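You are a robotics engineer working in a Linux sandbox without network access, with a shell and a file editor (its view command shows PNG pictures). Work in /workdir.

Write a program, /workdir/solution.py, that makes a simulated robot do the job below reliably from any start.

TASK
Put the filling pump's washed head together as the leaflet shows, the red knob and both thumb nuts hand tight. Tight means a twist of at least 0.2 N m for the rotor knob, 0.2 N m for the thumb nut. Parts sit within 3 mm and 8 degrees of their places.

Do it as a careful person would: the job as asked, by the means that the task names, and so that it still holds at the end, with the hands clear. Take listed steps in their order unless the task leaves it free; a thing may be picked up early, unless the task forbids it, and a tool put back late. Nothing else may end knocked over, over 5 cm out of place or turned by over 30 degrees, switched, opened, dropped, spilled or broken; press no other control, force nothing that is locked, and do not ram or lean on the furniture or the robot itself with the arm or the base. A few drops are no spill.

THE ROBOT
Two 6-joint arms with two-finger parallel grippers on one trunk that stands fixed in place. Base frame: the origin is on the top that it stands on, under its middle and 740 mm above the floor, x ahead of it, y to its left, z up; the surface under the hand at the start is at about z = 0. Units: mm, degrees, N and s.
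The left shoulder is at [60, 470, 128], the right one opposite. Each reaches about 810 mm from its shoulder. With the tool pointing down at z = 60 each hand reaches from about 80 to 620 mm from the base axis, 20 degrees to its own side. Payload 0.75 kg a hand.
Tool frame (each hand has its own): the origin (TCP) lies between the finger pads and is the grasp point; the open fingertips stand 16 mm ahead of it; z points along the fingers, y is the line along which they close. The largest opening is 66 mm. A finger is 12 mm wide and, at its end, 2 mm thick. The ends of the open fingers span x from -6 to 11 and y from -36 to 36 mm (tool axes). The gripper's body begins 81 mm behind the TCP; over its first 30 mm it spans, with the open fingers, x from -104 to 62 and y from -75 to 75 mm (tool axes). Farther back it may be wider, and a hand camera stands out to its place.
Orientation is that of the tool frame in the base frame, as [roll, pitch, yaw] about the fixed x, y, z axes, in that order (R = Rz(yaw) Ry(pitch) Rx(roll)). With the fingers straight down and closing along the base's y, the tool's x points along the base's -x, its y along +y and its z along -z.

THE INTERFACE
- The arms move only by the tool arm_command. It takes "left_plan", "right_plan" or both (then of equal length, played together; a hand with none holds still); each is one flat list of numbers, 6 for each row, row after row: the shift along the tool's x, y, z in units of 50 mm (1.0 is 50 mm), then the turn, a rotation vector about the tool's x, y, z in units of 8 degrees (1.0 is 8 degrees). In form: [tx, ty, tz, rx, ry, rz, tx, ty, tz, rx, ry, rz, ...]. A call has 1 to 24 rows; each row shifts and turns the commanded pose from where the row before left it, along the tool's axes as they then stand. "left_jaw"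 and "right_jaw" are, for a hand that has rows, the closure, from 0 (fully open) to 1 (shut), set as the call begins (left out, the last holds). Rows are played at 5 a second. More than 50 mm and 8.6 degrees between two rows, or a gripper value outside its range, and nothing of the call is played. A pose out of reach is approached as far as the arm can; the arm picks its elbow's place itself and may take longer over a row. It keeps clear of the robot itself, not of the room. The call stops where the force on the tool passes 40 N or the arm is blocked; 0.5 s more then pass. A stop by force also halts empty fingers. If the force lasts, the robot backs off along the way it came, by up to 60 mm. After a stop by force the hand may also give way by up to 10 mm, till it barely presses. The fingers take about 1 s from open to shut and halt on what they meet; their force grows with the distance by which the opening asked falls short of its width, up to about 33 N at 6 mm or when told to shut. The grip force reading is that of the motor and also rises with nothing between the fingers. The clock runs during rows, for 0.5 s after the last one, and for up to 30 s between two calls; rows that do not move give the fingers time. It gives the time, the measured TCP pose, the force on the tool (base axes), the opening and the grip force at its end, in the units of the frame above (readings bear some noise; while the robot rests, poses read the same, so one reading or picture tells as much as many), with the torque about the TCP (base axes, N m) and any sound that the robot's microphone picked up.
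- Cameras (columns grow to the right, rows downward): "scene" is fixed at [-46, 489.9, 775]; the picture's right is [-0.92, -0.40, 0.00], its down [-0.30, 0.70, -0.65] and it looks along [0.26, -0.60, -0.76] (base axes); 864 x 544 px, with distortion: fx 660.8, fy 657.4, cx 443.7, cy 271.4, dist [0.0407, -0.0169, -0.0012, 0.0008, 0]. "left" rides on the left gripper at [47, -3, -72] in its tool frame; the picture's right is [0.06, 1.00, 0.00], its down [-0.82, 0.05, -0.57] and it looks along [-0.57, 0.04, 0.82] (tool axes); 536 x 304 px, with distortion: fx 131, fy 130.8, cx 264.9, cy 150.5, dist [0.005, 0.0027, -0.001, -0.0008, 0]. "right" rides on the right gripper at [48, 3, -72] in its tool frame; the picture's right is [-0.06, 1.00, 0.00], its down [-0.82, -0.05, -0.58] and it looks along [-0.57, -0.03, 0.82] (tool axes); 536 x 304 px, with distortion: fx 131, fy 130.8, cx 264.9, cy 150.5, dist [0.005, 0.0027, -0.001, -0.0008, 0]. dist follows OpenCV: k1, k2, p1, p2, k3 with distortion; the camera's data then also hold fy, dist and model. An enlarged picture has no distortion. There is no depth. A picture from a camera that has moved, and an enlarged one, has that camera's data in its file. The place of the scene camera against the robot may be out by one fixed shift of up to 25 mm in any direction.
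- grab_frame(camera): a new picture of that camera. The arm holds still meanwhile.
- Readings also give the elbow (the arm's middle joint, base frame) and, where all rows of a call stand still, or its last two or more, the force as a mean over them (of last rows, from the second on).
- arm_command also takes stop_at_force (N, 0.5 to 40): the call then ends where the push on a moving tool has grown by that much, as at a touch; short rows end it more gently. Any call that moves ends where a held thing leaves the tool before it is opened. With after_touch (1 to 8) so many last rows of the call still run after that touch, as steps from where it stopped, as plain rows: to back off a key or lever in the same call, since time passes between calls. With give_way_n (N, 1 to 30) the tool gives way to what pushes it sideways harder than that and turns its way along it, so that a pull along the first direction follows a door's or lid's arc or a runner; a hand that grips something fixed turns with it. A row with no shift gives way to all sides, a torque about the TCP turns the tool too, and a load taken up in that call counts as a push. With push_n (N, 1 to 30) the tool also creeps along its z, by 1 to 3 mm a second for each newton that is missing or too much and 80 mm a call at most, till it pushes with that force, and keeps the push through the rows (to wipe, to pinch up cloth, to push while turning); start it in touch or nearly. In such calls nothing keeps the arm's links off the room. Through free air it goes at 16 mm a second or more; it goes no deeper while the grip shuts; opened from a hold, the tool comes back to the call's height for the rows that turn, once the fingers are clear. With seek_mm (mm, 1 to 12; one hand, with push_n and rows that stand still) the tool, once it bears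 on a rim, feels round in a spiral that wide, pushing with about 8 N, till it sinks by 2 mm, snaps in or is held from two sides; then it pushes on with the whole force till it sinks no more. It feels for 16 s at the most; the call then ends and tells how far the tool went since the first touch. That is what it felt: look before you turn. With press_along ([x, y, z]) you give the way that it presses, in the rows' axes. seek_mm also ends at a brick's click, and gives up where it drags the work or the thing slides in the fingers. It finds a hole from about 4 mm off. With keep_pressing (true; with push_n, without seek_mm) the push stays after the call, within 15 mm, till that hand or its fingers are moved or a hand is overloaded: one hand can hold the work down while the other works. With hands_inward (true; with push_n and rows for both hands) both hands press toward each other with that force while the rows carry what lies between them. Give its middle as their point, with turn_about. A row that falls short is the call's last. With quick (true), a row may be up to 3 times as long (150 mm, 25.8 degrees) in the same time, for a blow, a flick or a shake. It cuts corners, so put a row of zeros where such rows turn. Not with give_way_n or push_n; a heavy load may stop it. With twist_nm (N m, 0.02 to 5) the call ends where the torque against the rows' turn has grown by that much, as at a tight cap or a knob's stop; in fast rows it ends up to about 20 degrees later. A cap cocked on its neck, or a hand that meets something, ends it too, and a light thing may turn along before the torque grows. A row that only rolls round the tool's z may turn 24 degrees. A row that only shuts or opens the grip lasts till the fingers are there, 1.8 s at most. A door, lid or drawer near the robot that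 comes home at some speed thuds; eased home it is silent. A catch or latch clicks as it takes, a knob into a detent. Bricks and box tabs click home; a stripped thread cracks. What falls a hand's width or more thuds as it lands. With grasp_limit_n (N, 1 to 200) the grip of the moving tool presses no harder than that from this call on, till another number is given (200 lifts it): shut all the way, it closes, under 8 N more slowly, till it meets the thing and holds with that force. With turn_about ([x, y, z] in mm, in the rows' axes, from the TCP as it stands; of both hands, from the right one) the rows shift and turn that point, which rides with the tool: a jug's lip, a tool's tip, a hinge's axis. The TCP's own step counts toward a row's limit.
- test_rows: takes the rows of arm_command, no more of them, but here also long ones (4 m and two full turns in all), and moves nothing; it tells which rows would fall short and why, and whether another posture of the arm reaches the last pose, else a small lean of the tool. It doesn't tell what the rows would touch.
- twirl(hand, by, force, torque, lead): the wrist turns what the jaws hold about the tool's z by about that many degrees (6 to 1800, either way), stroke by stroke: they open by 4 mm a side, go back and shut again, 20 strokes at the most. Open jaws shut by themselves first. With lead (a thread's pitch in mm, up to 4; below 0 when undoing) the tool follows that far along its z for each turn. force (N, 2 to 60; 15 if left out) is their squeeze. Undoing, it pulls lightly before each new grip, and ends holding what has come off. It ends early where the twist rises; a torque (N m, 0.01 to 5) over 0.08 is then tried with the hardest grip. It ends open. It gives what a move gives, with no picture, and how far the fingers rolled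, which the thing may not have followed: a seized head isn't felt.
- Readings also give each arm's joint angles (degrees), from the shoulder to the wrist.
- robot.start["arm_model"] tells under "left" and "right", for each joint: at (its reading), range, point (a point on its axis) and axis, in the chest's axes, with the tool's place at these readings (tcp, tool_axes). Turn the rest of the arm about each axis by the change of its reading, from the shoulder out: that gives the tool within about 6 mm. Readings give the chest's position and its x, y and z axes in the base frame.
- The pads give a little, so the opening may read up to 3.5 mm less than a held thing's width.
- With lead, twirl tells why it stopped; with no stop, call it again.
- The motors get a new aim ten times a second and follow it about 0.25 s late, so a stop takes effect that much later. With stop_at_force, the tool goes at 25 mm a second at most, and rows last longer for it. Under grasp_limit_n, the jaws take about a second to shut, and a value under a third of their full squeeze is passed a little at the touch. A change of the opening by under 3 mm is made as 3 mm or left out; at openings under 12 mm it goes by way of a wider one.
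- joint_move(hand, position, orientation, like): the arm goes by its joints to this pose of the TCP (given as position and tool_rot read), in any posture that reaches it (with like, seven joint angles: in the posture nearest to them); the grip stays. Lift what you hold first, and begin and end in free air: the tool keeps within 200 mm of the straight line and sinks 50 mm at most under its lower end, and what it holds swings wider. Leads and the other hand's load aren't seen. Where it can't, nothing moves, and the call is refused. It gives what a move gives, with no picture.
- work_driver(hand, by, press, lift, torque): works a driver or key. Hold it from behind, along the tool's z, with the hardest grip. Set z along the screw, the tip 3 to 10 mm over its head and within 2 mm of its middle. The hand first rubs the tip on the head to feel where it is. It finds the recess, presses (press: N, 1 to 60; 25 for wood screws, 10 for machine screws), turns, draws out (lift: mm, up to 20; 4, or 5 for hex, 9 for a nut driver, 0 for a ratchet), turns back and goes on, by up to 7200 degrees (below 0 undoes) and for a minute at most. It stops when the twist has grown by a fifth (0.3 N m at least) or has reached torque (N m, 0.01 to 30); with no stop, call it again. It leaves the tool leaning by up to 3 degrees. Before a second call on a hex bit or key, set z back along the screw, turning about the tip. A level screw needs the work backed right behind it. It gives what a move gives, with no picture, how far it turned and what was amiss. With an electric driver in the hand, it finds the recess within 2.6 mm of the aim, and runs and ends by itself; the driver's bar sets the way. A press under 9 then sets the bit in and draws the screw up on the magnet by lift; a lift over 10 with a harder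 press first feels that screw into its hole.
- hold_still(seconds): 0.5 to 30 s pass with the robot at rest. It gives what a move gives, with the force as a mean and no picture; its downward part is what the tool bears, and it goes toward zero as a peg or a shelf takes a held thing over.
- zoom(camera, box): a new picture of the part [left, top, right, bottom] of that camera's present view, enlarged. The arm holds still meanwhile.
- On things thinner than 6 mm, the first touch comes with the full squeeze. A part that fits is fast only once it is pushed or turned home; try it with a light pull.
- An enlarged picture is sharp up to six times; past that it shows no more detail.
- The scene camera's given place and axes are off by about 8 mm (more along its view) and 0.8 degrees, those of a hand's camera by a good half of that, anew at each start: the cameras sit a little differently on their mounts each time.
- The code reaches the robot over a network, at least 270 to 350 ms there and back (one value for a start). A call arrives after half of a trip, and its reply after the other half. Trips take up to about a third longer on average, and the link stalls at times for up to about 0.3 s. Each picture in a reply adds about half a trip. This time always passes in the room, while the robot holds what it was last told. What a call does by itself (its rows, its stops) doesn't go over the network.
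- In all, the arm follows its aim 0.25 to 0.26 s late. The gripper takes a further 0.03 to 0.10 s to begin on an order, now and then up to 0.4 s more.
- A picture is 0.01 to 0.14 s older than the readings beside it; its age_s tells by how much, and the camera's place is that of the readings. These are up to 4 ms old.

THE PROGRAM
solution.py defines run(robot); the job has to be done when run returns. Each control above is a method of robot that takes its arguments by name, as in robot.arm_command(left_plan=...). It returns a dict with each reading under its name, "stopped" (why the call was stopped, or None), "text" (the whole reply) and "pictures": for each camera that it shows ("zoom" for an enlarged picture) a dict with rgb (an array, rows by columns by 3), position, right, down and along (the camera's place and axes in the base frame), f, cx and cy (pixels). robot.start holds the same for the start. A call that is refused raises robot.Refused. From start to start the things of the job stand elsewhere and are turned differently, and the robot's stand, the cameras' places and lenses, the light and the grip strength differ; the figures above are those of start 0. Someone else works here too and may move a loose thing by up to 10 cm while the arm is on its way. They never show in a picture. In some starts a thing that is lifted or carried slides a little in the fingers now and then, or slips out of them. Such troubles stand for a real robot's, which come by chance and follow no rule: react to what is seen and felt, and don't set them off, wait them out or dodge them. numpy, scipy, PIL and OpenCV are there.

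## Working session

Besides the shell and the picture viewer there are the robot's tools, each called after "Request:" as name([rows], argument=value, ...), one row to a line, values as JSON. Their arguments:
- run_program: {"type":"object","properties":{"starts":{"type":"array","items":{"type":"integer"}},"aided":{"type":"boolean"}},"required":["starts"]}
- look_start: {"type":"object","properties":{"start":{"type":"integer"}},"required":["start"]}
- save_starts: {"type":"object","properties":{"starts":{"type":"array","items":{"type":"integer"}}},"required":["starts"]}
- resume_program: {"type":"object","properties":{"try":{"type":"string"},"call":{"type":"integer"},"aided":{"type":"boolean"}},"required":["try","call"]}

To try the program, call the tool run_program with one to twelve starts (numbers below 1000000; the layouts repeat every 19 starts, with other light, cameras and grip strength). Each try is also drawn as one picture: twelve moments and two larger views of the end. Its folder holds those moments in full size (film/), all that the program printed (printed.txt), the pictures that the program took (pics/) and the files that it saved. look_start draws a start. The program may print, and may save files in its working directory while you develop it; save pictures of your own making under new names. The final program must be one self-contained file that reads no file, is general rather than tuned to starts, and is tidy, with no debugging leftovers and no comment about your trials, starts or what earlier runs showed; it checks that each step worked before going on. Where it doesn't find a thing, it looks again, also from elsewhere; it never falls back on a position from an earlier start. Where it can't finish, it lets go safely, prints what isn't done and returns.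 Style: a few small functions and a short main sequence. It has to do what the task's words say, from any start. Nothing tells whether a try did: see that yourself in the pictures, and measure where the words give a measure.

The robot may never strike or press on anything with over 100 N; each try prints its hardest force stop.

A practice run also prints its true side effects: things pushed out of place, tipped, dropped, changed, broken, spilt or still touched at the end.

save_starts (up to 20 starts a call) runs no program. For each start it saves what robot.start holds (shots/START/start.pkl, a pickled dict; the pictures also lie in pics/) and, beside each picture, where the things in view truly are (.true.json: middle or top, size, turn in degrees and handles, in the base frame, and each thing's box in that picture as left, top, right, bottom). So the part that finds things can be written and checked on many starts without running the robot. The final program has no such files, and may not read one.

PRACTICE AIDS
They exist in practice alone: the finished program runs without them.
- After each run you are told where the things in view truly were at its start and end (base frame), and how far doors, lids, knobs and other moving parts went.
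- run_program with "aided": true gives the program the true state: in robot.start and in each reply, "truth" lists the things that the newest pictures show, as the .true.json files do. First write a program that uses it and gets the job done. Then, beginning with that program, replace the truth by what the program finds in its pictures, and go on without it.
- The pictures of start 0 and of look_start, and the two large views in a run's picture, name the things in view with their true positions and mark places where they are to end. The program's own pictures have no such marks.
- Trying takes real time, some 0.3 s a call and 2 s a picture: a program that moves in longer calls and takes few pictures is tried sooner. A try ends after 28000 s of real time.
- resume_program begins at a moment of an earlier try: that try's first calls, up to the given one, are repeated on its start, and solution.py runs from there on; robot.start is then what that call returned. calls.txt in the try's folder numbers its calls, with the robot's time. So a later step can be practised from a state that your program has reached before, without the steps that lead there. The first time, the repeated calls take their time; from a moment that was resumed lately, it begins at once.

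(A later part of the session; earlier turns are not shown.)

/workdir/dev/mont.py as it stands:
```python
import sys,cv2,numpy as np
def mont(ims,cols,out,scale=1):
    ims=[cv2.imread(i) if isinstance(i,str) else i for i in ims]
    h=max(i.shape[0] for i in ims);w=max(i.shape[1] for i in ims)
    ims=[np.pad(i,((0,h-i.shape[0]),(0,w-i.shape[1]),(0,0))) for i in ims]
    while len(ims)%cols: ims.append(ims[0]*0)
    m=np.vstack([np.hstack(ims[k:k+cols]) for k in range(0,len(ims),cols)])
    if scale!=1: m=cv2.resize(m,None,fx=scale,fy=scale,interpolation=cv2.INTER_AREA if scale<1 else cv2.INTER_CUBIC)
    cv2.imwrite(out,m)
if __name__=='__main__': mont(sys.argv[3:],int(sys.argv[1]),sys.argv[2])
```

Request:
run_program(starts=[102,104,106,107,108,111,112,115,119,128,129,132])

```text
start 102: the program ran to its end; ended at 1231 s after 873 calls; force stops 0; side effects: none; picture: runs/040_start102/film.png
truly, at the start (base frame, mm): filling pump middle [225.0, -50.0, 62.0], turned -90.0 degrees; pump rotor middle [124.0, 108.0, 26.0], turned 0.0 degrees; pump roller middle [260.0, 95.0, 16.0], turned -87.0 degrees; pump roller middle [322.0, 157.0, 16.0], turned -54.0 degrees; pump roller middle [340.0, 211.0, 10.0], turned 125.0 degrees; pump roller middle [213.0, 164.0, 16.0], turned 76.0 degrees; rotor disc middle [333.0, 104.0, 10.0], turned 95.0 degrees; tube track middle [302.0, -218.0, 29.0], turned -92.0 degrees; pump cover middle [164.0, -287.0, 19.0], turned -123.0 degrees; rotor knob middle [271.0, 141.0, 16.0], turned -28.0 degrees; thumb nut middle [113.0, 229.0, 10.0], turned 149.0 degrees; thumb nut middle [232.0, 230.0, 13.0], turned -144.0 degrees; filling pump leaflet middle [513.0, -87.0, 133.0], turned -94.0 degrees; teal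 t-shirt middle [493.0, 378.0, 44.0], its own corners (two of the hem, then the upper outer ends) [[587.0, 386.0, 4.0], [482.0, 359.0, 2.0], [573.0, 507.0, 12.0], [562.0, 318.0, 1.0]], the middle of its top edge [383.0, 410.0, 5.0], 12% lying open; rotor parts board middle [225.0, 165.0, 8.0], turned -90.0 degrees; track parts board middle [235.0, -265.0, 3.0], turned -90.0 degrees
truly, at the end (base frame, mm): filling pump middle [225.0, -50.0, 62.0], turned -90.0 degrees; pump rotor middle [225.0, -50.0, 84.0], turned -1.0 degrees; pump roller middle [225.0, -68.0, 86.0], turned -70.0 degrees; pump roller middle [207.0, -50.0, 86.0], turned -11.0 degrees; pump roller middle [226.0, -32.0, 86.0], turned 50.0 degrees; pump roller middle [244.0, -50.0, 86.0], turned -59.0 degrees; rotor disc middle [226.0, -51.0, 101.0], turned -1.0 degrees; tube track middle [254.0, -50.0, 85.0], turned -90.0 degrees; pump cover middle [230.0, -49.0, 120.0], turned -90.0 degrees; rotor knob middle [225.0, -50.0, 116.0], turned 22.0 degrees; thumb nut middle [231.0, -100.0, 120.0], turned -142.0 degrees; thumb nut middle [231.0, 0.0, 120.0], turned -119.0 degrees; teal t-shirt middle [493.0, 378.0, 44.0], its own corners (two of the hem, then the upper outer ends) [[587.0, 386.0, 4.0], [482.0, 359.0, 2.0], [573.0, 507.0, 12.0], [562.0, 318.0, 1.0]], the middle of its top edge [383.0, 410.0, 5.0], 12% lying open; track parts board middle [235.0, -265.0, 3.0], turned -90.0 degrees; green t-shirt middle [482.0, -494.0, 46.0], its own corners (two of the hem, then the upper outer ends) [[383.0, -451.0, 2.0], [415.0, -469.0, 1.0], [385.0, -533.0, 30.0], [385.0, -519.0, 4.0]], the middle of its top edge [540.0, -515.0, 79.0], 12% lying open; rotor parts board middle [225.0, 166.0, 8.0], turned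 -90.0 degrees
trying again: the thumb nut isn't where it was

start 104: the program ran to its end; ended at 1227 s after 930 calls; force stops 0; side effects: none; picture: runs/040_start104/film.png
truly, at the start (base frame, mm): filling pump middle [171.0, -37.0, 62.0], turned -89.0 degrees; pump rotor middle [265.0, 258.0, 26.0], turned 32.0 degrees; pump roller middle [138.0, 259.0, 16.0], turned -115.0 degrees; pump roller middle [177.0, 175.0, 16.0], turned 169.0 degrees; pump roller middle [278.0, 121.0, 16.0], turned 67.0 degrees; pump roller middle [50.0, 174.0, 8.0], turned 85.0 degrees; rotor disc middle [197.0, 102.0, 11.0], turned 91.0 degrees; tube track middle [308.0, -327.0, 29.0], turned 14.0 degrees; pump cover middle [117.0, -287.0, 19.0], turned -68.0 degrees; rotor knob middle [75.0, 216.0, 16.0], turned 32.0 degrees; thumb nut middle [248.0, 182.0, 13.0], turned -91.0 degrees; thumb nut middle [80.0, 134.0, 13.0], turned 93.0 degrees; green t-shirt middle [431.0, -494.0, 46.0], its own corners (two of the hem, then the upper outer ends) [[333.0, -451.0, 2.0], [365.0, -470.0, 1.0], [335.0, -534.0, 30.0], [335.0, -519.0, 4.0]], the middle of its top edge [490.0, -515.0, 79.0], 12% lying open; teal t-shirt middle [443.0, 377.0, 44.0], its own corners (two of the hem, then the upper outer ends) [[537.0, 386.0, 4.0], [433.0, 358.0, 2.0], [524.0, 506.0, 12.0], [512.0, 318.0, 1.0]], the middle of its top edge [333.0, 410.0, 5.0], 12% lying open; track parts board middle [185.0, -265.0, 3.0], turned -90.0 degrees; door lever middle [622.0, 761.0, 281.0], turned to -0.0 degrees (shut 0.0, open 40.0)
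truly, at the end (base frame, mm): filling pump middle [170.0, -37.0, 62.0], turned -89.0 degrees; pump rotor middle [170.0, -37.0, 84.0], turned -89.0 degrees; pump roller middle [171.0, -55.0, 86.0], turned -36.0 degrees; rotor disc middle [171.0, -38.0, 101.0], turned -179.0 degrees; tube track middle [200.0, -36.0, 85.0], turned -89.0 degrees; pump cover middle [176.0, -37.0, 120.0], turned -88.0 degrees; rotor knob middle [170.0, -37.0, 116.0], turned 50.0 degrees; thumb nut middle [178.0, -87.0, 120.0], turned -165.0 degrees; thumb nut middle [175.0, 13.0, 120.0], turned -19.0 degrees; teal t-shirt middle [443.0, 377.0, 44.0], its own corners (two of the hem, then the upper outer ends) [[537.0, 386.0, 4.0], [433.0, 358.0, 2.0], [524.0, 506.0, 12.0], [512.0, 318.0, 1.0]], the middle of its top edge [333.0, 410.0, 5.0], 12% lying open; green t-shirt middle [431.0, -494.0, 46.0], its own corners (two of the hem, then the upper outer ends) [[333.0, -451.0, 2.0], [365.0, -470.0, 1.0], [335.0, -534.0, 30.0], [335.0, -519.0, 4.0]], the middle of its top edge [490.0, -515.0, 79.0], 12% lying open; track parts board middle [185.0, -265.0, 3.0], turned -90.0 degrees; rotor parts board middle [175.0, 165.0, 8.0], turned -90.0 degrees; filling pump leaflet middle [453.0, -17.0, 133.0], turned -86.0 degrees
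truly, parts that move: door lever turns from 0 (shut) to 40 (open) degrees: -0 at the start, -0 to -0 on the way, -0 at the end
trying again: stopped in row 4 (left hand): the held thing left the tool; the commanded pose is now the measured one

start 106: the program ran to its end; ended at 1254 s after 859 calls; force stops 0; side effects: none; picture: runs/040_start106/film.png
truly, at the start (base frame, mm): filling pump middle [225.0, -50.0, 62.0], turned -90.0 degrees; pump rotor middle [316.0, 244.0, 26.0], turned -14.0 degrees; pump roller middle [187.0, 85.0, 16.0], turned -67.0 degrees; pump roller middle [102.0, 240.0, 8.0], turned -84.0 degrees; pump roller middle [222.0, 125.0, 16.0], turned 108.0 degrees; pump roller middle [133.0, 104.0, 16.0], turned 47.0 degrees; rotor disc middle [298.0, 95.0, 11.0], turned 24.0 degrees; tube track middle [304.0, -265.0, 29.0], turned -90.0 degrees; pump cover middle [166.0, -230.0, 19.0], turned -58.0 degrees; rotor knob middle [244.0, 202.0, 16.0], turned 2.0 degrees; thumb nut middle [321.0, 162.0, 13.0], turned 63.0 degrees; thumb nut middle [111.0, 176.0, 8.0], turned -62.0 degrees; green t-shirt middle [481.0, -494.0, 46.0], its own corners (two of the hem, then the upper outer ends) [[383.0, -451.0, 2.0], [415.0, -470.0, 1.0], [385.0, -534.0, 30.0], [385.0, -519.0, 4.0]], the middle of its top edge [540.0, -515.0, 79.0], 12% lying open; teal t-shirt middle [493.0, 377.0, 44.0], its own corners (two of the hem, then the upper outer ends) [[587.0, 386.0, 4.0], [483.0, 358.0, 2.0], [574.0, 506.0, 12.0], [562.0, 318.0, 1.0]], the middle of its top edge [383.0, 410.0, 5.0], 12% lying open; rotor parts board middle [225.0, 165.0, 8.0], turned -90.0 degrees; track parts board middle [235.0, -265.0, 3.0], turned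 -90.0 degrees
truly, at the end (base frame, mm): filling pump middle [225.0, -50.0, 62.0], turned -90.0 degrees; pump rotor middle [225.0, -50.0, 84.0], turned -89.0 degrees; pump roller middle [225.0, -68.0, 86.0], turned -50.0 degrees; pump roller middle [206.0, -51.0, 86.0], turned -8.0 degrees; pump roller middle [243.0, -50.0, 86.0], turned -85.0 degrees; rotor disc middle [224.0, -50.0, 101.0], turned 1.0 degrees; tube track middle [254.0, -50.0, 85.0], turned -90.0 degrees; pump cover middle [230.0, -50.0, 120.0], turned -90.0 degrees; rotor knob middle [225.0, -50.0, 116.0], turned 21.0 degrees; thumb nut middle [231.0, -100.0, 120.0], turned 138.0 degrees; thumb nut middle [231.0, 0.0, 120.0], turned -146.0 degrees; teal t-shirt middle [493.0, 377.0, 44.0], its own corners (two of the hem, then the upper outer ends) [[587.0, 386.0, 4.0], [483.0, 358.0, 2.0], [574.0, 506.0, 12.0], [562.0, 318.0, 1.0]], the middle of its top edge [383.0, 410.0, 5.0], 12% lying open; track parts board middle [235.0, -265.0, 3.0], turned -90.0 degrees; green t-shirt middle [481.0, -494.0, 46.0], its own corners (two of the hem, then the upper outer ends) [[383.0, -451.0, 2.0], [415.0, -470.0, 1.0], [385.0, -534.0, 30.0], [385.0, -519.0, 4.0]], the middle of its top edge [540.0, -515.0, 79.0], 12% lying open; rotor parts board middle [225.0, 165.0, 8.0], turned -90.0 degrees; filling pump leaflet middle [497.0, -27.0, 133.0], turned -92.0 degrees
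trying again: stopped in row 3 (left hand): the held thing left the tool; the commanded pose is now the measured one

start 107: the program ran to its end; ended at 1357 s after 968 calls; force stops 0; side effects: none; picture: runs/040_start107/film.png
truly, at the start (base frame, mm): filling pump middle [224.0, -51.0, 62.0], turned -85.0 degrees; pump rotor middle [328.0, 199.0, 26.0], turned 22.0 degrees; pump roller middle [108.0, 118.0, 8.0], turned 90.0 degrees; pump roller middle [255.0, 202.0, 16.0], turned -149.0 degrees; pump roller middle [165.0, 258.0, 16.0], turned 93.0 degrees; pump roller middle [112.0, 255.0, 10.0], turned -47.0 degrees; rotor disc middle [281.0, 117.0, 11.0], turned -111.0 degrees; tube track middle [329.0, -230.0, 29.0], turned 91.0 degrees; pump cover middle [118.0, -279.0, 18.0], turned 149.0 degrees; rotor knob middle [207.0, 285.0, 12.0], turned 10.0 degrees; thumb nut middle [156.0, 79.0, 13.0], turned -91.0 degrees; thumb nut middle [218.0, 104.0, 13.0], turned -91.0 degrees; teal t-shirt middle [493.0, 377.0, 44.0], its own corners (two of the hem, then the upper outer ends) [[587.0, 386.0, 4.0], [483.0, 358.0, 2.0], [574.0, 506.0, 12.0], [562.0, 318.0, 1.0]], the middle of its top edge [383.0, 410.0, 5.0], 12% lying open; rotor parts board middle [227.0, 164.0, 8.0], turned -91.0 degrees; green t-shirt middle [481.0, -494.0, 46.0], its own corners (two of the hem, then the upper outer ends) [[383.0, -451.0, 2.0], [415.0, -470.0, 1.0], [385.0, -534.0, 30.0], [385.0, -519.0, 4.0]], the middle of its top edge [540.0, -515.0, 79.0], 12% lying open; track parts board middle [235.0, -265.0, 3.0], turned -90.0 degrees
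truly, at the end (base frame, mm): filling pump middle [224.0, -51.0, 62.0], turned -86.0 degrees; pump rotor middle [224.0, -52.0, 84.0], turned 5.0 degrees; pump roller middle [225.0, -70.0, 86.0], turned -173.0 degrees; pump roller middle [206.0, -54.0, 86.0], turned 166.0 degrees; rotor disc middle [224.0, -51.0, 101.0], turned -176.0 degrees; tube track middle [253.0, -50.0, 85.0], turned -86.0 degrees; pump cover middle [229.0, -52.0, 120.0], turned -86.0 degrees; rotor knob middle [224.0, -51.0, 116.0], turned 101.0 degrees; thumb nut middle [234.0, -101.0, 120.0], turned 157.0 degrees; thumb nut middle [227.0, -1.0, 120.0], turned -71.0 degrees; teal t-shirt middle [493.0, 377.0, 44.0], its own corners (two of the hem, then the upper outer ends) [[587.0, 386.0, 4.0], [483.0, 358.0, 2.0], [574.0, 506.0, 12.0], [562.0, 318.0, 1.0]], the middle of its top edge [383.0, 410.0, 5.0], 12% lying open; track parts board middle [235.0, -265.0, 3.0], turned -90.0 degrees; green t-shirt middle [481.0, -494.0, 46.0], its own corners (two of the hem, then the upper outer ends) [[383.0, -451.0, 2.0], [415.0, -470.0, 1.0], [385.0, -534.0, 30.0], [385.0, -519.0, 4.0]], the middle of its top edge [540.0, -515.0, 79.0], 12% lying open; rotor parts board middle [229.0, 163.0, 8.0], turned -91.0 degrees; filling pump leaflet middle [499.0, -73.0, 133.0], turned -95.0 degrees
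trying again: stopped in row 3 (left hand): the held thing left the tool; the commanded pose is now the measured one
trying again: stopped in row 3 (left hand): the held thing left the tool; the commanded pose is now the measured one

start 108: the program ran to its end; ended at 1225 s after 886 calls; force stops 0; side effects: none; picture: runs/040_start108/film.png
truly, at the start (base frame, mm): filling pump middle [198.0, -44.0, 62.0], turned 87.0 degrees; pump rotor middle [292.0, 240.0, 24.0], turned 23.0 degrees; pump roller middle [129.0, 176.0, 16.0], turned 120.0 degrees; pump roller middle [138.0, 279.0, 8.0], turned 175.0 degrees; pump roller middle [73.0, 203.0, 16.0], turned -73.0 degrees; pump roller middle [240.0, 81.0, 16.0], turned 86.0 degrees; rotor disc middle [264.0, 148.0, 11.0], turned -129.0 degrees; tube track middle [244.0, -212.0, 29.0], turned -14.0 degrees; pump cover middle [82.0, -292.0, 19.0], turned -32.0 degrees; rotor knob middle [81.0, 104.0, 16.0], turned 156.0 degrees; thumb nut middle [167.0, 165.0, 13.0], turned -90.0 degrees; thumb nut middle [79.0, 160.0, 13.0], turned -169.0 degrees; green t-shirt middle [431.0, -494.0, 46.0], its own corners (two of the hem, then the upper outer ends) [[333.0, -451.0, 2.0], [365.0, -470.0, 1.0], [335.0, -534.0, 30.0], [335.0, -519.0, 4.0]], the middle of its top edge [490.0, -515.0, 79.0], 12% lying open; teal t-shirt middle [443.0, 377.0, 44.0], its own corners (two of the hem, then the upper outer ends) [[537.0, 386.0, 4.0], [433.0, 358.0, 2.0], [524.0, 506.0, 12.0], [512.0, 318.0, 1.0]], the middle of its top edge [333.0, 410.0, 5.0], 12% lying open; rotor parts board middle [175.0, 165.0, 8.0], turned -90.0 degrees; insulin vial middle [403.0, 200.0, 655.0], turned -100.0 degrees
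truly, at the end (base frame, mm): filling pump middle [198.0, -44.0, 62.0], turned 87.0 degrees; pump rotor middle [198.0, -44.0, 84.0], turned 87.0 degrees; pump roller middle [217.0, -45.0, 86.0], turned -100.0 degrees; pump roller middle [199.0, -25.0, 86.0], turned 82.0 degrees; rotor disc middle [198.0, -44.0, 101.0], turned 86.0 degrees; tube track middle [169.0, -42.0, 85.0], turned 87.0 degrees; pump cover middle [193.0, -45.0, 120.0], turned 87.0 degrees; rotor knob middle [198.0, -44.0, 116.0], turned -73.0 degrees; thumb nut middle [195.0, 6.0, 120.0], turned -32.0 degrees; thumb nut middle [189.0, -94.0, 120.0], turned 117.0 degrees; teal t-shirt middle [443.0, 377.0, 44.0], its own corners (two of the hem, then the upper outer ends) [[537.0, 386.0, 4.0], [433.0, 358.0, 2.0], [524.0, 506.0, 12.0], [512.0, 318.0, 1.0]], the middle of its top edge [333.0, 410.0, 5.0], 12% lying open; green t-shirt middle [431.0, -494.0, 46.0], its own corners (two of the hem, then the upper outer ends) [[333.0, -451.0, 2.0], [365.0, -470.0, 1.0], [335.0, -534.0, 30.0], [335.0, -519.0, 4.0]], the middle of its top edge [490.0, -515.0, 79.0], 12% lying open; track parts board middle [181.0, -266.0, 3.0], turned -87.0 degrees; rotor parts board middle [175.0, 165.0, 8.0], turned -90.0 degrees; filling pump leaflet middle [462.0, -69.0, 133.0], turned -92.0 degrees

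start 111: the program ran to its end; ended at 1333 s after 919 calls; force stops 0; side effects: none; picture: runs/040_start111/film.png
truly, at the start (base frame, mm): filling pump middle [228.0, -45.0, 62.0], turned -88.0 degrees; pump rotor middle [297.0, 246.0, 26.0], turned 105.0 degrees; pump roller middle [210.0, 117.0, 16.0], turned -174.0 degrees; pump roller middle [128.0, 279.0, 8.0], turned 6.0 degrees; pump roller middle [250.0, 82.0, 16.0], turned 175.0 degrees; pump roller middle [137.0, 97.0, 16.0], turned 89.0 degrees; rotor disc middle [321.0, 163.0, 11.0], turned -3.0 degrees; tube track middle [268.0, -280.0, 29.0], turned -120.0 degrees; pump cover middle [117.0, -327.0, 19.0], turned -58.0 degrees; rotor knob middle [190.0, 241.0, 16.0], turned 100.0 degrees; thumb nut middle [217.0, 165.0, 13.0], turned -90.0 degrees; thumb nut middle [115.0, 184.0, 11.0], turned 66.0 degrees; teal t-shirt middle [493.0, 377.0, 44.0], its own corners (two of the hem, then the upper outer ends) [[587.0, 386.0, 4.0], [483.0, 358.0, 2.0], [574.0, 506.0, 12.0], [562.0, 318.0, 1.0]], the middle of its top edge [383.0, 410.0, 5.0], 12% lying open; green t-shirt middle [481.0, -494.0, 46.0], its own corners (two of the hem, then the upper outer ends) [[383.0, -451.0, 2.0], [415.0, -470.0, 1.0], [385.0, -534.0, 30.0], [385.0, -519.0, 4.0]], the middle of its top edge [540.0, -515.0, 79.0], 12% lying open; track parts board middle [235.0, -265.0, 3.0], turned -90.0 degrees; rotor parts board middle [225.0, 165.0, 8.0], turned -90.0 degrees
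truly, at the end (base frame, mm): filling pump middle [228.0, -45.0, 62.0], turned -88.0 degrees; pump rotor middle [229.0, -45.0, 84.0], turned 92.0 degrees; pump roller middle [228.0, -27.0, 86.0], turned 158.0 degrees; pump roller middle [210.0, -45.0, 86.0], turned 55.0 degrees; pump roller middle [229.0, -63.0, 86.0], turned 161.0 degrees; rotor disc middle [229.0, -44.0, 101.0], turned -178.0 degrees; tube track middle [257.0, -44.0, 85.0], turned -88.0 degrees; pump cover middle [234.0, -45.0, 120.0], turned -88.0 degrees; rotor knob middle [228.0, -45.0, 116.0], turned 115.0 degrees; thumb nut middle [236.0, -95.0, 120.0], turned 132.0 degrees; thumb nut middle [233.0, 5.0, 120.0], turned 153.0 degrees; track parts board middle [235.0, -265.0, 3.0], turned -90.0 degrees; teal t-shirt middle [493.0, 377.0, 44.0], its own corners (two of the hem, then the upper outer ends) [[587.0, 386.0, 4.0], [483.0, 358.0, 2.0], [574.0, 506.0, 12.0], [562.0, 318.0, 1.0]], the middle of its top edge [383.0, 410.0, 5.0], 12% lying open; green t-shirt middle [481.0, -494.0, 46.0], its own corners (two of the hem, then the upper outer ends) [[383.0, -451.0, 2.0], [415.0, -470.0, 1.0], [385.0, -534.0, 30.0], [385.0, -519.0, 4.0]], the middle of its top edge [540.0, -515.0, 79.0], 12% lying open; rotor parts board middle [225.0, 165.0, 8.0], turned -90.0 degrees; filling pump leaflet middle [493.0, -134.0, 133.0], turned -86.0 degrees
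trying again: the cover has slipped in the fingers
trying again: the cover isn't where it was

start 112: the program ran to its end; ended at 1384 s after 879 calls; force stops 0; side effects: none; picture: runs/040_start112/film.png
truly, at the start (base frame, mm): filling pump middle [352.0, -51.0, 62.0], turned 167.0 degrees; pump rotor middle [394.0, 216.0, 26.0], turned -145.0 degrees; pump roller middle [205.0, 185.0, 8.0], turned 91.0 degrees; pump roller middle [210.0, 133.0, 10.0], turned -91.0 degrees; pump roller middle [265.0, 143.0, 16.0], turned -90.0 degrees; pump roller middle [214.0, 270.0, 10.0], turned 100.0 degrees; rotor disc middle [380.0, 120.0, 11.0], turned -110.0 degrees; tube track middle [398.0, -283.0, 29.0], turned 58.0 degrees; pump cover middle [269.0, -317.0, 19.0], turned -86.0 degrees; rotor knob middle [295.0, 225.0, 16.0], turned 111.0 degrees; thumb nut middle [317.0, 165.0, 13.0], turned -90.0 degrees; thumb nut middle [295.0, 100.0, 13.0], turned 20.0 degrees; rotor parts board middle [325.0, 165.0, 8.0], turned -90.0 degrees; track parts board middle [335.0, -261.0, 3.0], turned -90.0 degrees; filling pump leaflet middle [592.0, -47.0, 133.0], turned -89.0 degrees; teal t-shirt middle [593.0, 378.0, 44.0], its own corners (two of the hem, then the upper outer ends) [[687.0, 386.0, 4.0], [582.0, 359.0, 2.0], [673.0, 507.0, 12.0], [662.0, 318.0, 1.0]], the middle of its top edge [483.0, 410.0, 5.0], 12% lying open
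truly, at the end (base frame, mm): filling pump middle [351.0, -52.0, 62.0], turned 167.0 degrees; pump rotor middle [351.0, -52.0, 84.0], turned -14.0 degrees; pump roller middle [347.0, -69.0, 86.0], turned 23.0 degrees; pump roller middle [356.0, -34.0, 86.0], turned -14.0 degrees; pump roller middle [333.0, -48.0, 86.0], turned 101.0 degrees; pump roller middle [369.0, -56.0, 86.0], turned -90.0 degrees; rotor disc middle [351.0, -52.0, 101.0], turned -104.0 degrees; tube track middle [345.0, -80.0, 85.0], turned 167.0 degrees; pump cover middle [351.0, -57.0, 120.0], turned 167.0 degrees; rotor knob middle [351.0, -52.0, 116.0], turned -106.0 degrees; thumb nut middle [301.0, -47.0, 120.0], turned 70.0 degrees; thumb nut middle [398.0, -69.0, 120.0], turned -18.0 degrees; track parts board middle [335.0, -261.0, 3.0], turned -90.0 degrees; rotor parts board middle [325.0, 166.0, 8.0], turned -90.0 degrees; teal t-shirt middle [593.0, 378.0, 44.0], its own corners (two of the hem, then the upper outer ends) [[687.0, 386.0, 4.0], [582.0, 359.0, 2.0], [673.0, 507.0, 12.0], [662.0, 318.0, 1.0]], the middle of its top edge [483.0, 410.0, 5.0], 12% lying open; green t-shirt middle [582.0, -494.0, 46.0], its own corners (two of the hem, then the upper outer ends) [[483.0, -451.0, 2.0], [515.0, -469.0, 1.0], [485.0, -533.0, 30.0], [485.0, -519.0, 4.0]], the middle of its top edge [640.0, -515.0, 79.0], 12% lying open
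trying again: stopped in row 3 (right hand): the held thing left the tool; the commanded pose is now the measured one

start 115: the program ran to its end; ended at 1603 s after 1151 calls; force stops 0; side effects: none; picture: runs/040_start115/film.png
truly, at the start (base frame, mm): filling pump middle [171.0, 41.0, 62.0], turned 98.0 degrees; pump rotor middle [280.0, 310.0, 26.0], turned -78.0 degrees; pump roller middle [111.0, 366.0, 10.0], turned -24.0 degrees; pump roller middle [172.0, 262.0, 16.0], turned 81.0 degrees; pump roller middle [98.0, 272.0, 8.0], turned 106.0 degrees; pump roller middle [173.0, 350.0, 16.0], turned 96.0 degrees; rotor disc middle [263.0, 205.0, 11.0], turned 179.0 degrees; tube track middle [304.0, -165.0, 29.0], turned -90.0 degrees; pump cover middle [190.0, -138.0, 19.0], turned -74.0 degrees; rotor knob middle [217.0, 325.0, 16.0], turned -90.0 degrees; thumb nut middle [217.0, 265.0, 13.0], turned -90.0 degrees; thumb nut middle [124.0, 319.0, 13.0], turned 176.0 degrees; green t-shirt middle [481.0, -394.0, 46.0], its own corners (two of the hem, then the upper outer ends) [[383.0, -351.0, 2.0], [415.0, -370.0, 1.0], [385.0, -434.0, 30.0], [385.0, -419.0, 4.0]], the middle of its top edge [540.0, -415.0, 79.0], 12% lying open; rotor parts board middle [225.0, 265.0, 8.0], turned -90.0 degrees; teal t-shirt middle [493.0, 477.0, 44.0], its own corners (two of the hem, then the upper outer ends) [[587.0, 486.0, 4.0], [483.0, 458.0, 2.0], [574.0, 606.0, 12.0], [562.0, 418.0, 1.0]], the middle of its top edge [383.0, 510.0, 5.0], 12% lying open; track parts board middle [235.0, -165.0, 3.0], turned -90.0 degrees
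truly, at the end (base frame, mm): filling pump middle [171.0, 41.0, 62.0], turned 98.0 degrees; pump rotor middle [171.0, 41.0, 84.0], turned 95.0 degrees; pump roller middle [172.0, 23.0, 86.0], turned 7.0 degrees; pump roller middle [169.0, 60.0, 86.0], turned -7.0 degrees; pump roller middle [153.0, 40.0, 86.0], turned -155.0 degrees; pump roller middle [189.0, 43.0, 86.0], turned 175.0 degrees; rotor disc middle [171.0, 41.0, 101.0], turned 4.0 degrees; tube track middle [142.0, 37.0, 85.0], turned 97.0 degrees; pump cover middle [166.0, 41.0, 120.0], turned 97.0 degrees; rotor knob middle [171.0, 41.0, 116.0], turned 58.0 degrees; thumb nut middle [172.0, -9.0, 120.0], turned 28.0 degrees; thumb nut middle [158.0, 90.0, 120.0], turned -131.0 degrees; green t-shirt middle [481.0, -394.0, 46.0], its own corners (two of the hem, then the upper outer ends) [[383.0, -351.0, 2.0], [415.0, -370.0, 1.0], [385.0, -434.0, 30.0], [385.0, -419.0, 4.0]], the middle of its top edge [540.0, -415.0, 79.0], 12% lying open; rotor parts board middle [225.0, 265.0, 8.0], turned -90.0 degrees; teal t-shirt middle [493.0, 477.0, 44.0], its own corners (two of the hem, then the upper outer ends) [[587.0, 486.0, 4.0], [483.0, 458.0, 2.0], [574.0, 606.0, 12.0], [562.0, 418.0, 1.0]], the middle of its top edge [383.0, 510.0, 5.0], 12% lying open; track parts board middle [235.0, -165.0, 3.0], turned -90.0 degrees
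trying again: the disc isn't seen in the hand
trying again: the thumb nut isn't where it was

start 119: the program ran to its end; ended at 1283 s after 914 calls; force stops 0; side effects: none; picture: runs/040_start119/film.png
truly, at the start (base frame, mm): filling pump middle [225.0, -50.0, 62.0], turned -90.0 degrees; pump rotor middle [280.0, 210.0, 26.0], turned -78.0 degrees; pump roller middle [220.0, 55.0, 8.0], turned 5.0 degrees; pump roller middle [99.0, 102.0, 8.0], turned 93.0 degrees; pump roller middle [107.0, 122.0, 8.0], turned 128.0 degrees; pump roller middle [164.0, 257.0, 16.0], turned -11.0 degrees; rotor disc middle [329.0, 119.0, 11.0], turned 167.0 degrees; tube track middle [289.0, -228.0, 29.0], turned 76.0 degrees; pump cover middle [143.0, -267.0, 19.0], turned 57.0 degrees; rotor knob middle [206.0, 197.0, 16.0], turned 32.0 degrees; thumb nut middle [113.0, 201.0, 10.0], turned 82.0 degrees; thumb nut middle [217.0, 105.0, 13.0], turned -90.0 degrees; filling pump leaflet middle [492.0, -118.0, 133.0], turned -91.0 degrees; rotor parts board middle [225.0, 165.0, 8.0], turned -90.0 degrees; teal t-shirt middle [493.0, 377.0, 44.0], its own corners (two of the hem, then the upper outer ends) [[587.0, 386.0, 4.0], [483.0, 358.0, 2.0], [574.0, 506.0, 12.0], [562.0, 318.0, 1.0]], the middle of its top edge [383.0, 410.0, 5.0], 12% lying open; track parts board middle [235.0, -265.0, 3.0], turned -90.0 degrees
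truly, at the end (base frame, mm): filling pump middle [225.0, -50.0, 62.0], turned -90.0 degrees; pump rotor middle [225.0, -50.0, 84.0], turned -90.0 degrees; pump roller middle [206.0, -50.0, 86.0], turned -23.0 degrees; rotor disc middle [224.0, -50.0, 101.0], turned 0.0 degrees; tube track middle [254.0, -50.0, 85.0], turned -90.0 degrees; pump cover middle [230.0, -50.0, 120.0], turned -90.0 degrees; rotor knob middle [225.0, -50.0, 116.0], turned 86.0 degrees; thumb nut middle [231.0, -100.0, 120.0], turned -180.0 degrees; thumb nut middle [231.0, 0.0, 120.0], turned 37.0 degrees; teal t-shirt middle [493.0, 377.0, 44.0], its own corners (two of the hem, then the upper outer ends) [[587.0, 386.0, 4.0], [483.0, 358.0, 2.0], [574.0, 506.0, 12.0], [562.0, 318.0, 1.0]], the middle of its top edge [383.0, 410.0, 5.0], 12% lying open; track parts board middle [235.0, -265.0, 3.0], turned -90.0 degrees; green t-shirt middle [481.0, -494.0, 46.0], its own corners (two of the hem, then the upper outer ends) [[383.0, -451.0, 2.0], [415.0, -470.0, 1.0], [385.0, -534.0, 30.0], [385.0, -519.0, 4.0]], the middle of its top edge [540.0, -515.0, 79.0], 12% lying open; rotor parts board middle [225.0, 165.0, 8.0], turned -90.0 degrees; filling pump leaflet middle [492.0, -118.0, 133.0], turned -91.0 degrees

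start 128: the program ran to its end; ended at 1233 s after 854 calls; force stops 0; side effects: none; picture: runs/040_start128/film.png
truly, at the start (base frame, mm): filling pump middle [226.0, -55.0, 62.0], turned -85.0 degrees; pump rotor middle [282.0, 256.0, 26.0], turned -64.0 degrees; pump roller middle [151.0, 277.0, 8.0], turned -3.0 degrees; pump roller middle [111.0, 161.0, 10.0], turned 176.0 degrees; pump roller middle [165.0, 142.0, 16.0], turned -90.0 degrees; pump roller middle [148.0, 89.0, 16.0], turned -25.0 degrees; rotor disc middle [341.0, 177.0, 9.0], turned -4.0 degrees; tube track middle [317.0, -265.0, 29.0], turned 84.0 degrees; pump cover middle [126.0, -242.0, 19.0], turned 17.0 degrees; rotor knob middle [106.0, 211.0, 10.0], turned 42.0 degrees; thumb nut middle [217.0, 165.0, 13.0], turned -90.0 degrees; thumb nut middle [217.0, 105.0, 13.0], turned -90.0 degrees; teal t-shirt middle [493.0, 377.0, 44.0], its own corners (two of the hem, then the upper outer ends) [[587.0, 386.0, 4.0], [483.0, 358.0, 2.0], [574.0, 506.0, 12.0], [562.0, 318.0, 1.0]], the middle of its top edge [383.0, 410.0, 5.0], 12% lying open; green t-shirt middle [481.0, -494.0, 46.0], its own corners (two of the hem, then the upper outer ends) [[383.0, -451.0, 2.0], [415.0, -470.0, 1.0], [385.0, -534.0, 30.0], [385.0, -519.0, 4.0]], the middle of its top edge [540.0, -515.0, 79.0], 12% lying open; rotor parts board middle [225.0, 165.0, 8.0], turned -90.0 degrees; track parts board middle [235.0, -265.0, 3.0], turned -90.0 degrees
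truly, at the end (base frame, mm): filling pump middle [226.0, -55.0, 62.0], turned -85.0 degrees; pump rotor middle [227.0, -55.0, 84.0], turned -85.0 degrees; rotor disc middle [226.0, -55.0, 101.0], turned -85.0 degrees; tube track middle [256.0, -52.0, 85.0], turned -85.0 degrees; pump cover middle [231.0, -55.0, 120.0], turned -85.0 degrees; rotor knob middle [226.0, -55.0, 116.0], turned 162.0 degrees; thumb nut middle [237.0, -105.0, 120.0], turned 81.0 degrees; thumb nut middle [228.0, -5.0, 120.0], turned -23.0 degrees; teal t-shirt middle [493.0, 377.0, 44.0], its own corners (two of the hem, then the upper outer ends) [[587.0, 386.0, 4.0], [483.0, 358.0, 2.0], [574.0, 506.0, 12.0], [562.0, 318.0, 1.0]], the middle of its top edge [383.0, 410.0, 5.0], 12% lying open; track parts board middle [235.0, -265.0, 3.0], turned -90.0 degrees; green t-shirt middle [481.0, -494.0, 46.0], its own corners (two of the hem, then the upper outer ends) [[383.0, -451.0, 2.0], [415.0, -470.0, 1.0], [385.0, -534.0, 30.0], [385.0, -519.0, 4.0]], the middle of its top edge [540.0, -515.0, 79.0], 12% lying open; rotor parts board middle [225.0, 164.0, 8.0], turned -90.0 degrees; filling pump leaflet middle [518.0, -106.0, 133.0], turned -89.0 degrees

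start 129: the program ran to its end; ended at 1300 s after 945 calls; force stops 0; side effects: none; picture: runs/040_start129/film.png
truly, at the start (base frame, mm): filling pump middle [189.0, -55.0, 62.0], turned 98.0 degrees; pump rotor middle [334.0, 228.0, 25.0], turned -78.0 degrees; pump roller middle [150.0, 189.0, 16.0], turned -87.0 degrees; pump roller middle [234.0, 278.0, 8.0], turned 171.0 degrees; pump roller middle [248.0, 195.0, 16.0], turned 133.0 degrees; pump roller middle [141.0, 109.0, 16.0], turned 35.0 degrees; rotor disc middle [332.0, 123.0, 10.0], turned -115.0 degrees; tube track middle [315.0, -251.0, 29.0], turned 79.0 degrees; pump cover middle [133.0, -281.0, 19.0], turned 97.0 degrees; rotor knob middle [205.0, 199.0, 16.0], turned -57.0 degrees; thumb nut middle [115.0, 246.0, 11.0], turned -169.0 degrees; thumb nut middle [168.0, 253.0, 13.0], turned -140.0 degrees; teal t-shirt middle [493.0, 377.0, 44.0], its own corners (two of the hem, then the upper outer ends) [[587.0, 386.0, 4.0], [483.0, 358.0, 2.0], [574.0, 506.0, 12.0], [562.0, 318.0, 1.0]], the middle of its top edge [383.0, 410.0, 5.0], 12% lying open; green t-shirt middle [481.0, -494.0, 46.0], its own corners (two of the hem, then the upper outer ends) [[383.0, -451.0, 2.0], [415.0, -470.0, 1.0], [385.0, -534.0, 30.0], [385.0, -519.0, 4.0]], the middle of its top edge [540.0, -515.0, 79.0], 12% lying open; rotor parts board middle [225.0, 165.0, 8.0], turned -90.0 degrees; track parts board middle [235.0, -265.0, 3.0], turned -90.0 degrees
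truly, at the end (base frame, mm): filling pump middle [189.0, -55.0, 62.0], turned 98.0 degrees; pump rotor middle [189.0, -55.0, 84.0], turned -172.0 degrees; pump roller middle [191.0, -73.0, 86.0], turned 121.0 degrees; pump roller middle [207.0, -52.0, 86.0], turned 25.0 degrees; pump roller middle [239.0, 110.0, 16.0], turned 33.0 degrees; rotor disc middle [188.0, -55.0, 101.0], turned -173.0 degrees; tube track middle [160.0, -58.0, 85.0], turned 98.0 degrees; pump cover middle [184.0, -56.0, 120.0], turned 98.0 degrees; rotor knob middle [189.0, -55.0, 116.0], turned -32.0 degrees; thumb nut middle [176.0, -6.0, 120.0], turned 66.0 degrees; thumb nut middle [190.0, -105.0, 120.0], turned 38.0 degrees; teal t-shirt middle [493.0, 377.0, 44.0], its own corners (two of the hem, then the upper outer ends) [[587.0, 386.0, 4.0], [483.0, 358.0, 2.0], [574.0, 506.0, 12.0], [562.0, 318.0, 1.0]], the middle of its top edge [383.0, 410.0, 5.0], 12% lying open; track parts board middle [235.0, -265.0, 3.0], turned -90.0 degrees; green t-shirt middle [481.0, -494.0, 46.0], its own corners (two of the hem, then the upper outer ends) [[383.0, -451.0, 2.0], [415.0, -470.0, 1.0], [385.0, -534.0, 30.0], [385.0, -519.0, 4.0]], the middle of its top edge [540.0, -515.0, 79.0], 12% lying open; rotor parts board middle [225.0, 164.0, 8.0], turned -90.0 degrees; filling pump leaflet middle [524.0, -95.0, 133.0], turned -91.0 degrees
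trying again: the roller isn't where it was

start 132: the program ran to its end; ended at 1174 s after 882 calls; force stops 0; side effects: none; picture: runs/040_start132/film.png
truly, at the start (base frame, mm): filling pump middle [183.0, 2.0, 62.0], turned -173.0 degrees; pump rotor middle [280.0, 260.0, 26.0], turned -78.0 degrees; pump roller middle [165.0, 282.0, 16.0], turned -90.0 degrees; pump roller middle [142.0, 139.0, 16.0], turned -97.0 degrees; pump roller middle [174.0, 204.0, 16.0], turned 166.0 degrees; pump roller middle [126.0, 221.0, 16.0], turned -44.0 degrees; rotor disc middle [296.0, 170.0, 11.0], turned 79.0 degrees; tube track middle [304.0, -204.0, 29.0], turned -90.0 degrees; pump cover middle [163.0, -288.0, 19.0], turned 146.0 degrees; rotor knob middle [125.0, 332.0, 12.0], turned -161.0 degrees; thumb nut middle [217.0, 215.0, 13.0], turned -90.0 degrees; thumb nut middle [184.0, 151.0, 13.0], turned -122.0 degrees; teal t-shirt middle [493.0, 427.0, 44.0], its own corners (two of the hem, then the upper outer ends) [[587.0, 436.0, 4.0], [483.0, 408.0, 2.0], [574.0, 556.0, 12.0], [562.0, 368.0, 1.0]], the middle of its top edge [383.0, 460.0, 5.0], 12% lying open; green t-shirt middle [481.0, -444.0, 46.0], its own corners (two of the hem, then the upper outer ends) [[383.0, -401.0, 2.0], [415.0, -420.0, 1.0], [385.0, -484.0, 30.0], [385.0, -469.0, 4.0]], the middle of its top edge [540.0, -465.0, 79.0], 12% lying open; rotor parts board middle [225.0, 215.0, 8.0], turned -90.0 degrees; track parts board middle [235.0, -204.0, 3.0], turned -90.0 degrees
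truly, at the end (base frame, mm): filling pump middle [183.0, 2.0, 62.0], turned -173.0 degrees; pump rotor middle [183.0, 2.0, 84.0], turned -173.0 degrees; pump roller middle [181.0, 21.0, 86.0], turned -53.0 degrees; rotor disc middle [183.0, 3.0, 101.0], turned 96.0 degrees; tube track middle [186.0, -26.0, 85.0], turned -173.0 degrees; pump cover middle [184.0, -2.0, 120.0], turned -173.0 degrees; rotor knob middle [183.0, 2.0, 116.0], turned 151.0 degrees; thumb nut middle [134.0, -10.0, 120.0], turned 173.0 degrees; thumb nut middle [233.0, 2.0, 120.0], turned 45.0 degrees; teal t-shirt middle [493.0, 427.0, 44.0], its own corners (two of the hem, then the upper outer ends) [[587.0, 436.0, 4.0], [483.0, 408.0, 2.0], [574.0, 556.0, 12.0], [562.0, 368.0, 1.0]], the middle of its top edge [383.0, 460.0, 5.0], 12% lying open; green t-shirt middle [481.0, -444.0, 46.0], its own corners (two of the hem, then the upper outer ends) [[383.0, -401.0, 2.0], [415.0, -420.0, 1.0], [385.0, -484.0, 30.0], [385.0, -469.0, 4.0]], the middle of its top edge [540.0, -465.0, 79.0], 12% lying open; rotor parts board middle [224.0, 216.0, 8.0], turned -90.0 degrees; track parts board middle [235.0, -204.0, 3.0], turned -90.0 degrees; filling pump leaflet middle [501.0, 48.0, 133.0], turned -86.0 degrees
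```

```bash
cd /workdir; cat dev/strip.py; cd runs/040_start129; ls | head; ls pics | wc -l; ls pics | head -5; cat printed.txt; grep -n -E "zoom" calls.txt | awk -F'[ :]+' '{printf "%s ", $0; print ""}' | cut -c1-100 | sed -n 48,110p
```

```text
import sys,glob,cv2,re,numpy as np
from mont import mont
d,t0,t1,out=sys.argv[1],float(sys.argv[2]),float(sys.argv[3]),sys.argv[4]
z=[(int(l.split()[0]),float(l.split()[1])) for l in open(d+'/calls.txt') if l.split()[-1]=='zoom']
f=sorted(glob.glob(d+'/pics/*_zoom.png'),key=lambda p:int(re.search(r'(\d+)_zoom',p)[1]))
print(len(z),len(f))
ims=[]
for (c,t),p in zip(z,f):
    if t0<=t<=t1:
        im=cv2.resize(cv2.imread(p),(400,227),interpolation=cv2.INTER_AREA); cv2.putText(im,f'{c} {t:.0f}s',(3,16),0,.55,(0,0,255),2); ims.append(im)
mont(ims,4,out)
calls.txt
film
film.png
pics
printed.txt
solution.py
398
000_left.json
000_left.png
000_right.json
000_right.png
000_scene.json
trying again: the roller isn't where it was
99:99 186.3 s zoom 
100:100 187.0 s zoom 
101:101 187.6 s zoom 
104:104 190.3 s zoom 
105:105 197.3 s zoom 
106:106 199.4 s zoom 
107:107 199.9 s zoom 
119:119 208.1 s zoom 
133:133 219.1 s zoom 
137:137 225.7 s zoom 
138:138 226.3 s zoom 
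140:140 228.0 s zoom 
141:141 228.7 s zoom 
157:157 246.3 s zoom 
158:158 246.9 s zoom 
166:166 254.5 s zoom 
176:176 269.8 s zoom 
177:177 270.7 s zoom 
181:181 275.9 s zoom 
182:182 276.7 s zoom 
191:191 290.3 s zoom 
199:199 298.8 s zoom 
203:203 304.3 s zoom 
204:204 304.9 s zoom 
206:206 306.6 s zoom 
207:207 307.1 s zoom 
221:221 322.3 s zoom 
222:222 322.8 s zoom 
233:233 334.6 s zoom 
245:245 344.3 s zoom 
250:250 355.9 s zoom 
251:251 356.5 s zoom 
253:253 358.5 s zoom 
254:254 359.0 s zoom 
268:268 374.4 s zoom 
269:269 375.0 s zoom 
287:287 387.1 s zoom 
297:297 396.3 s zoom 
302:302 405.6 s zoom 
325:325 427.8 s zoom 
339:339 438.4 s zoom 
343:343 445.2 s zoom 
344:344 445.7 s zoom 
346:346 447.4 s zoom 
347:347 447.9 s zoom 
357:357 459.1 s zoom 
358:358 459.7 s zoom 
363:363 468.4 s zoom 
364:364 470.5 s zoom 
365:365 471.0 s zoom 
371:371 479.5 s zoom 
380:380 495.2 s zoom 
388:388 503.2 s zoom 
393:393 512.8 s zoom 
394:394 513.3 s zoom 
396:396 515.0 s zoom 
397:397 515.5 s zoom 
409:409 528.5 s zoom 
410:410 529.2 s zoom 
414:414 535.4 s zoom 
415:415 536.5 s zoom 
425:425 547.8 s zoom 
433:433 556.1 s zoom 
```

```bash
cd /workdir/dev; python3 strip.py ../runs/040_start129 370 550 /tmp/m.png
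```

```text
196 196
```

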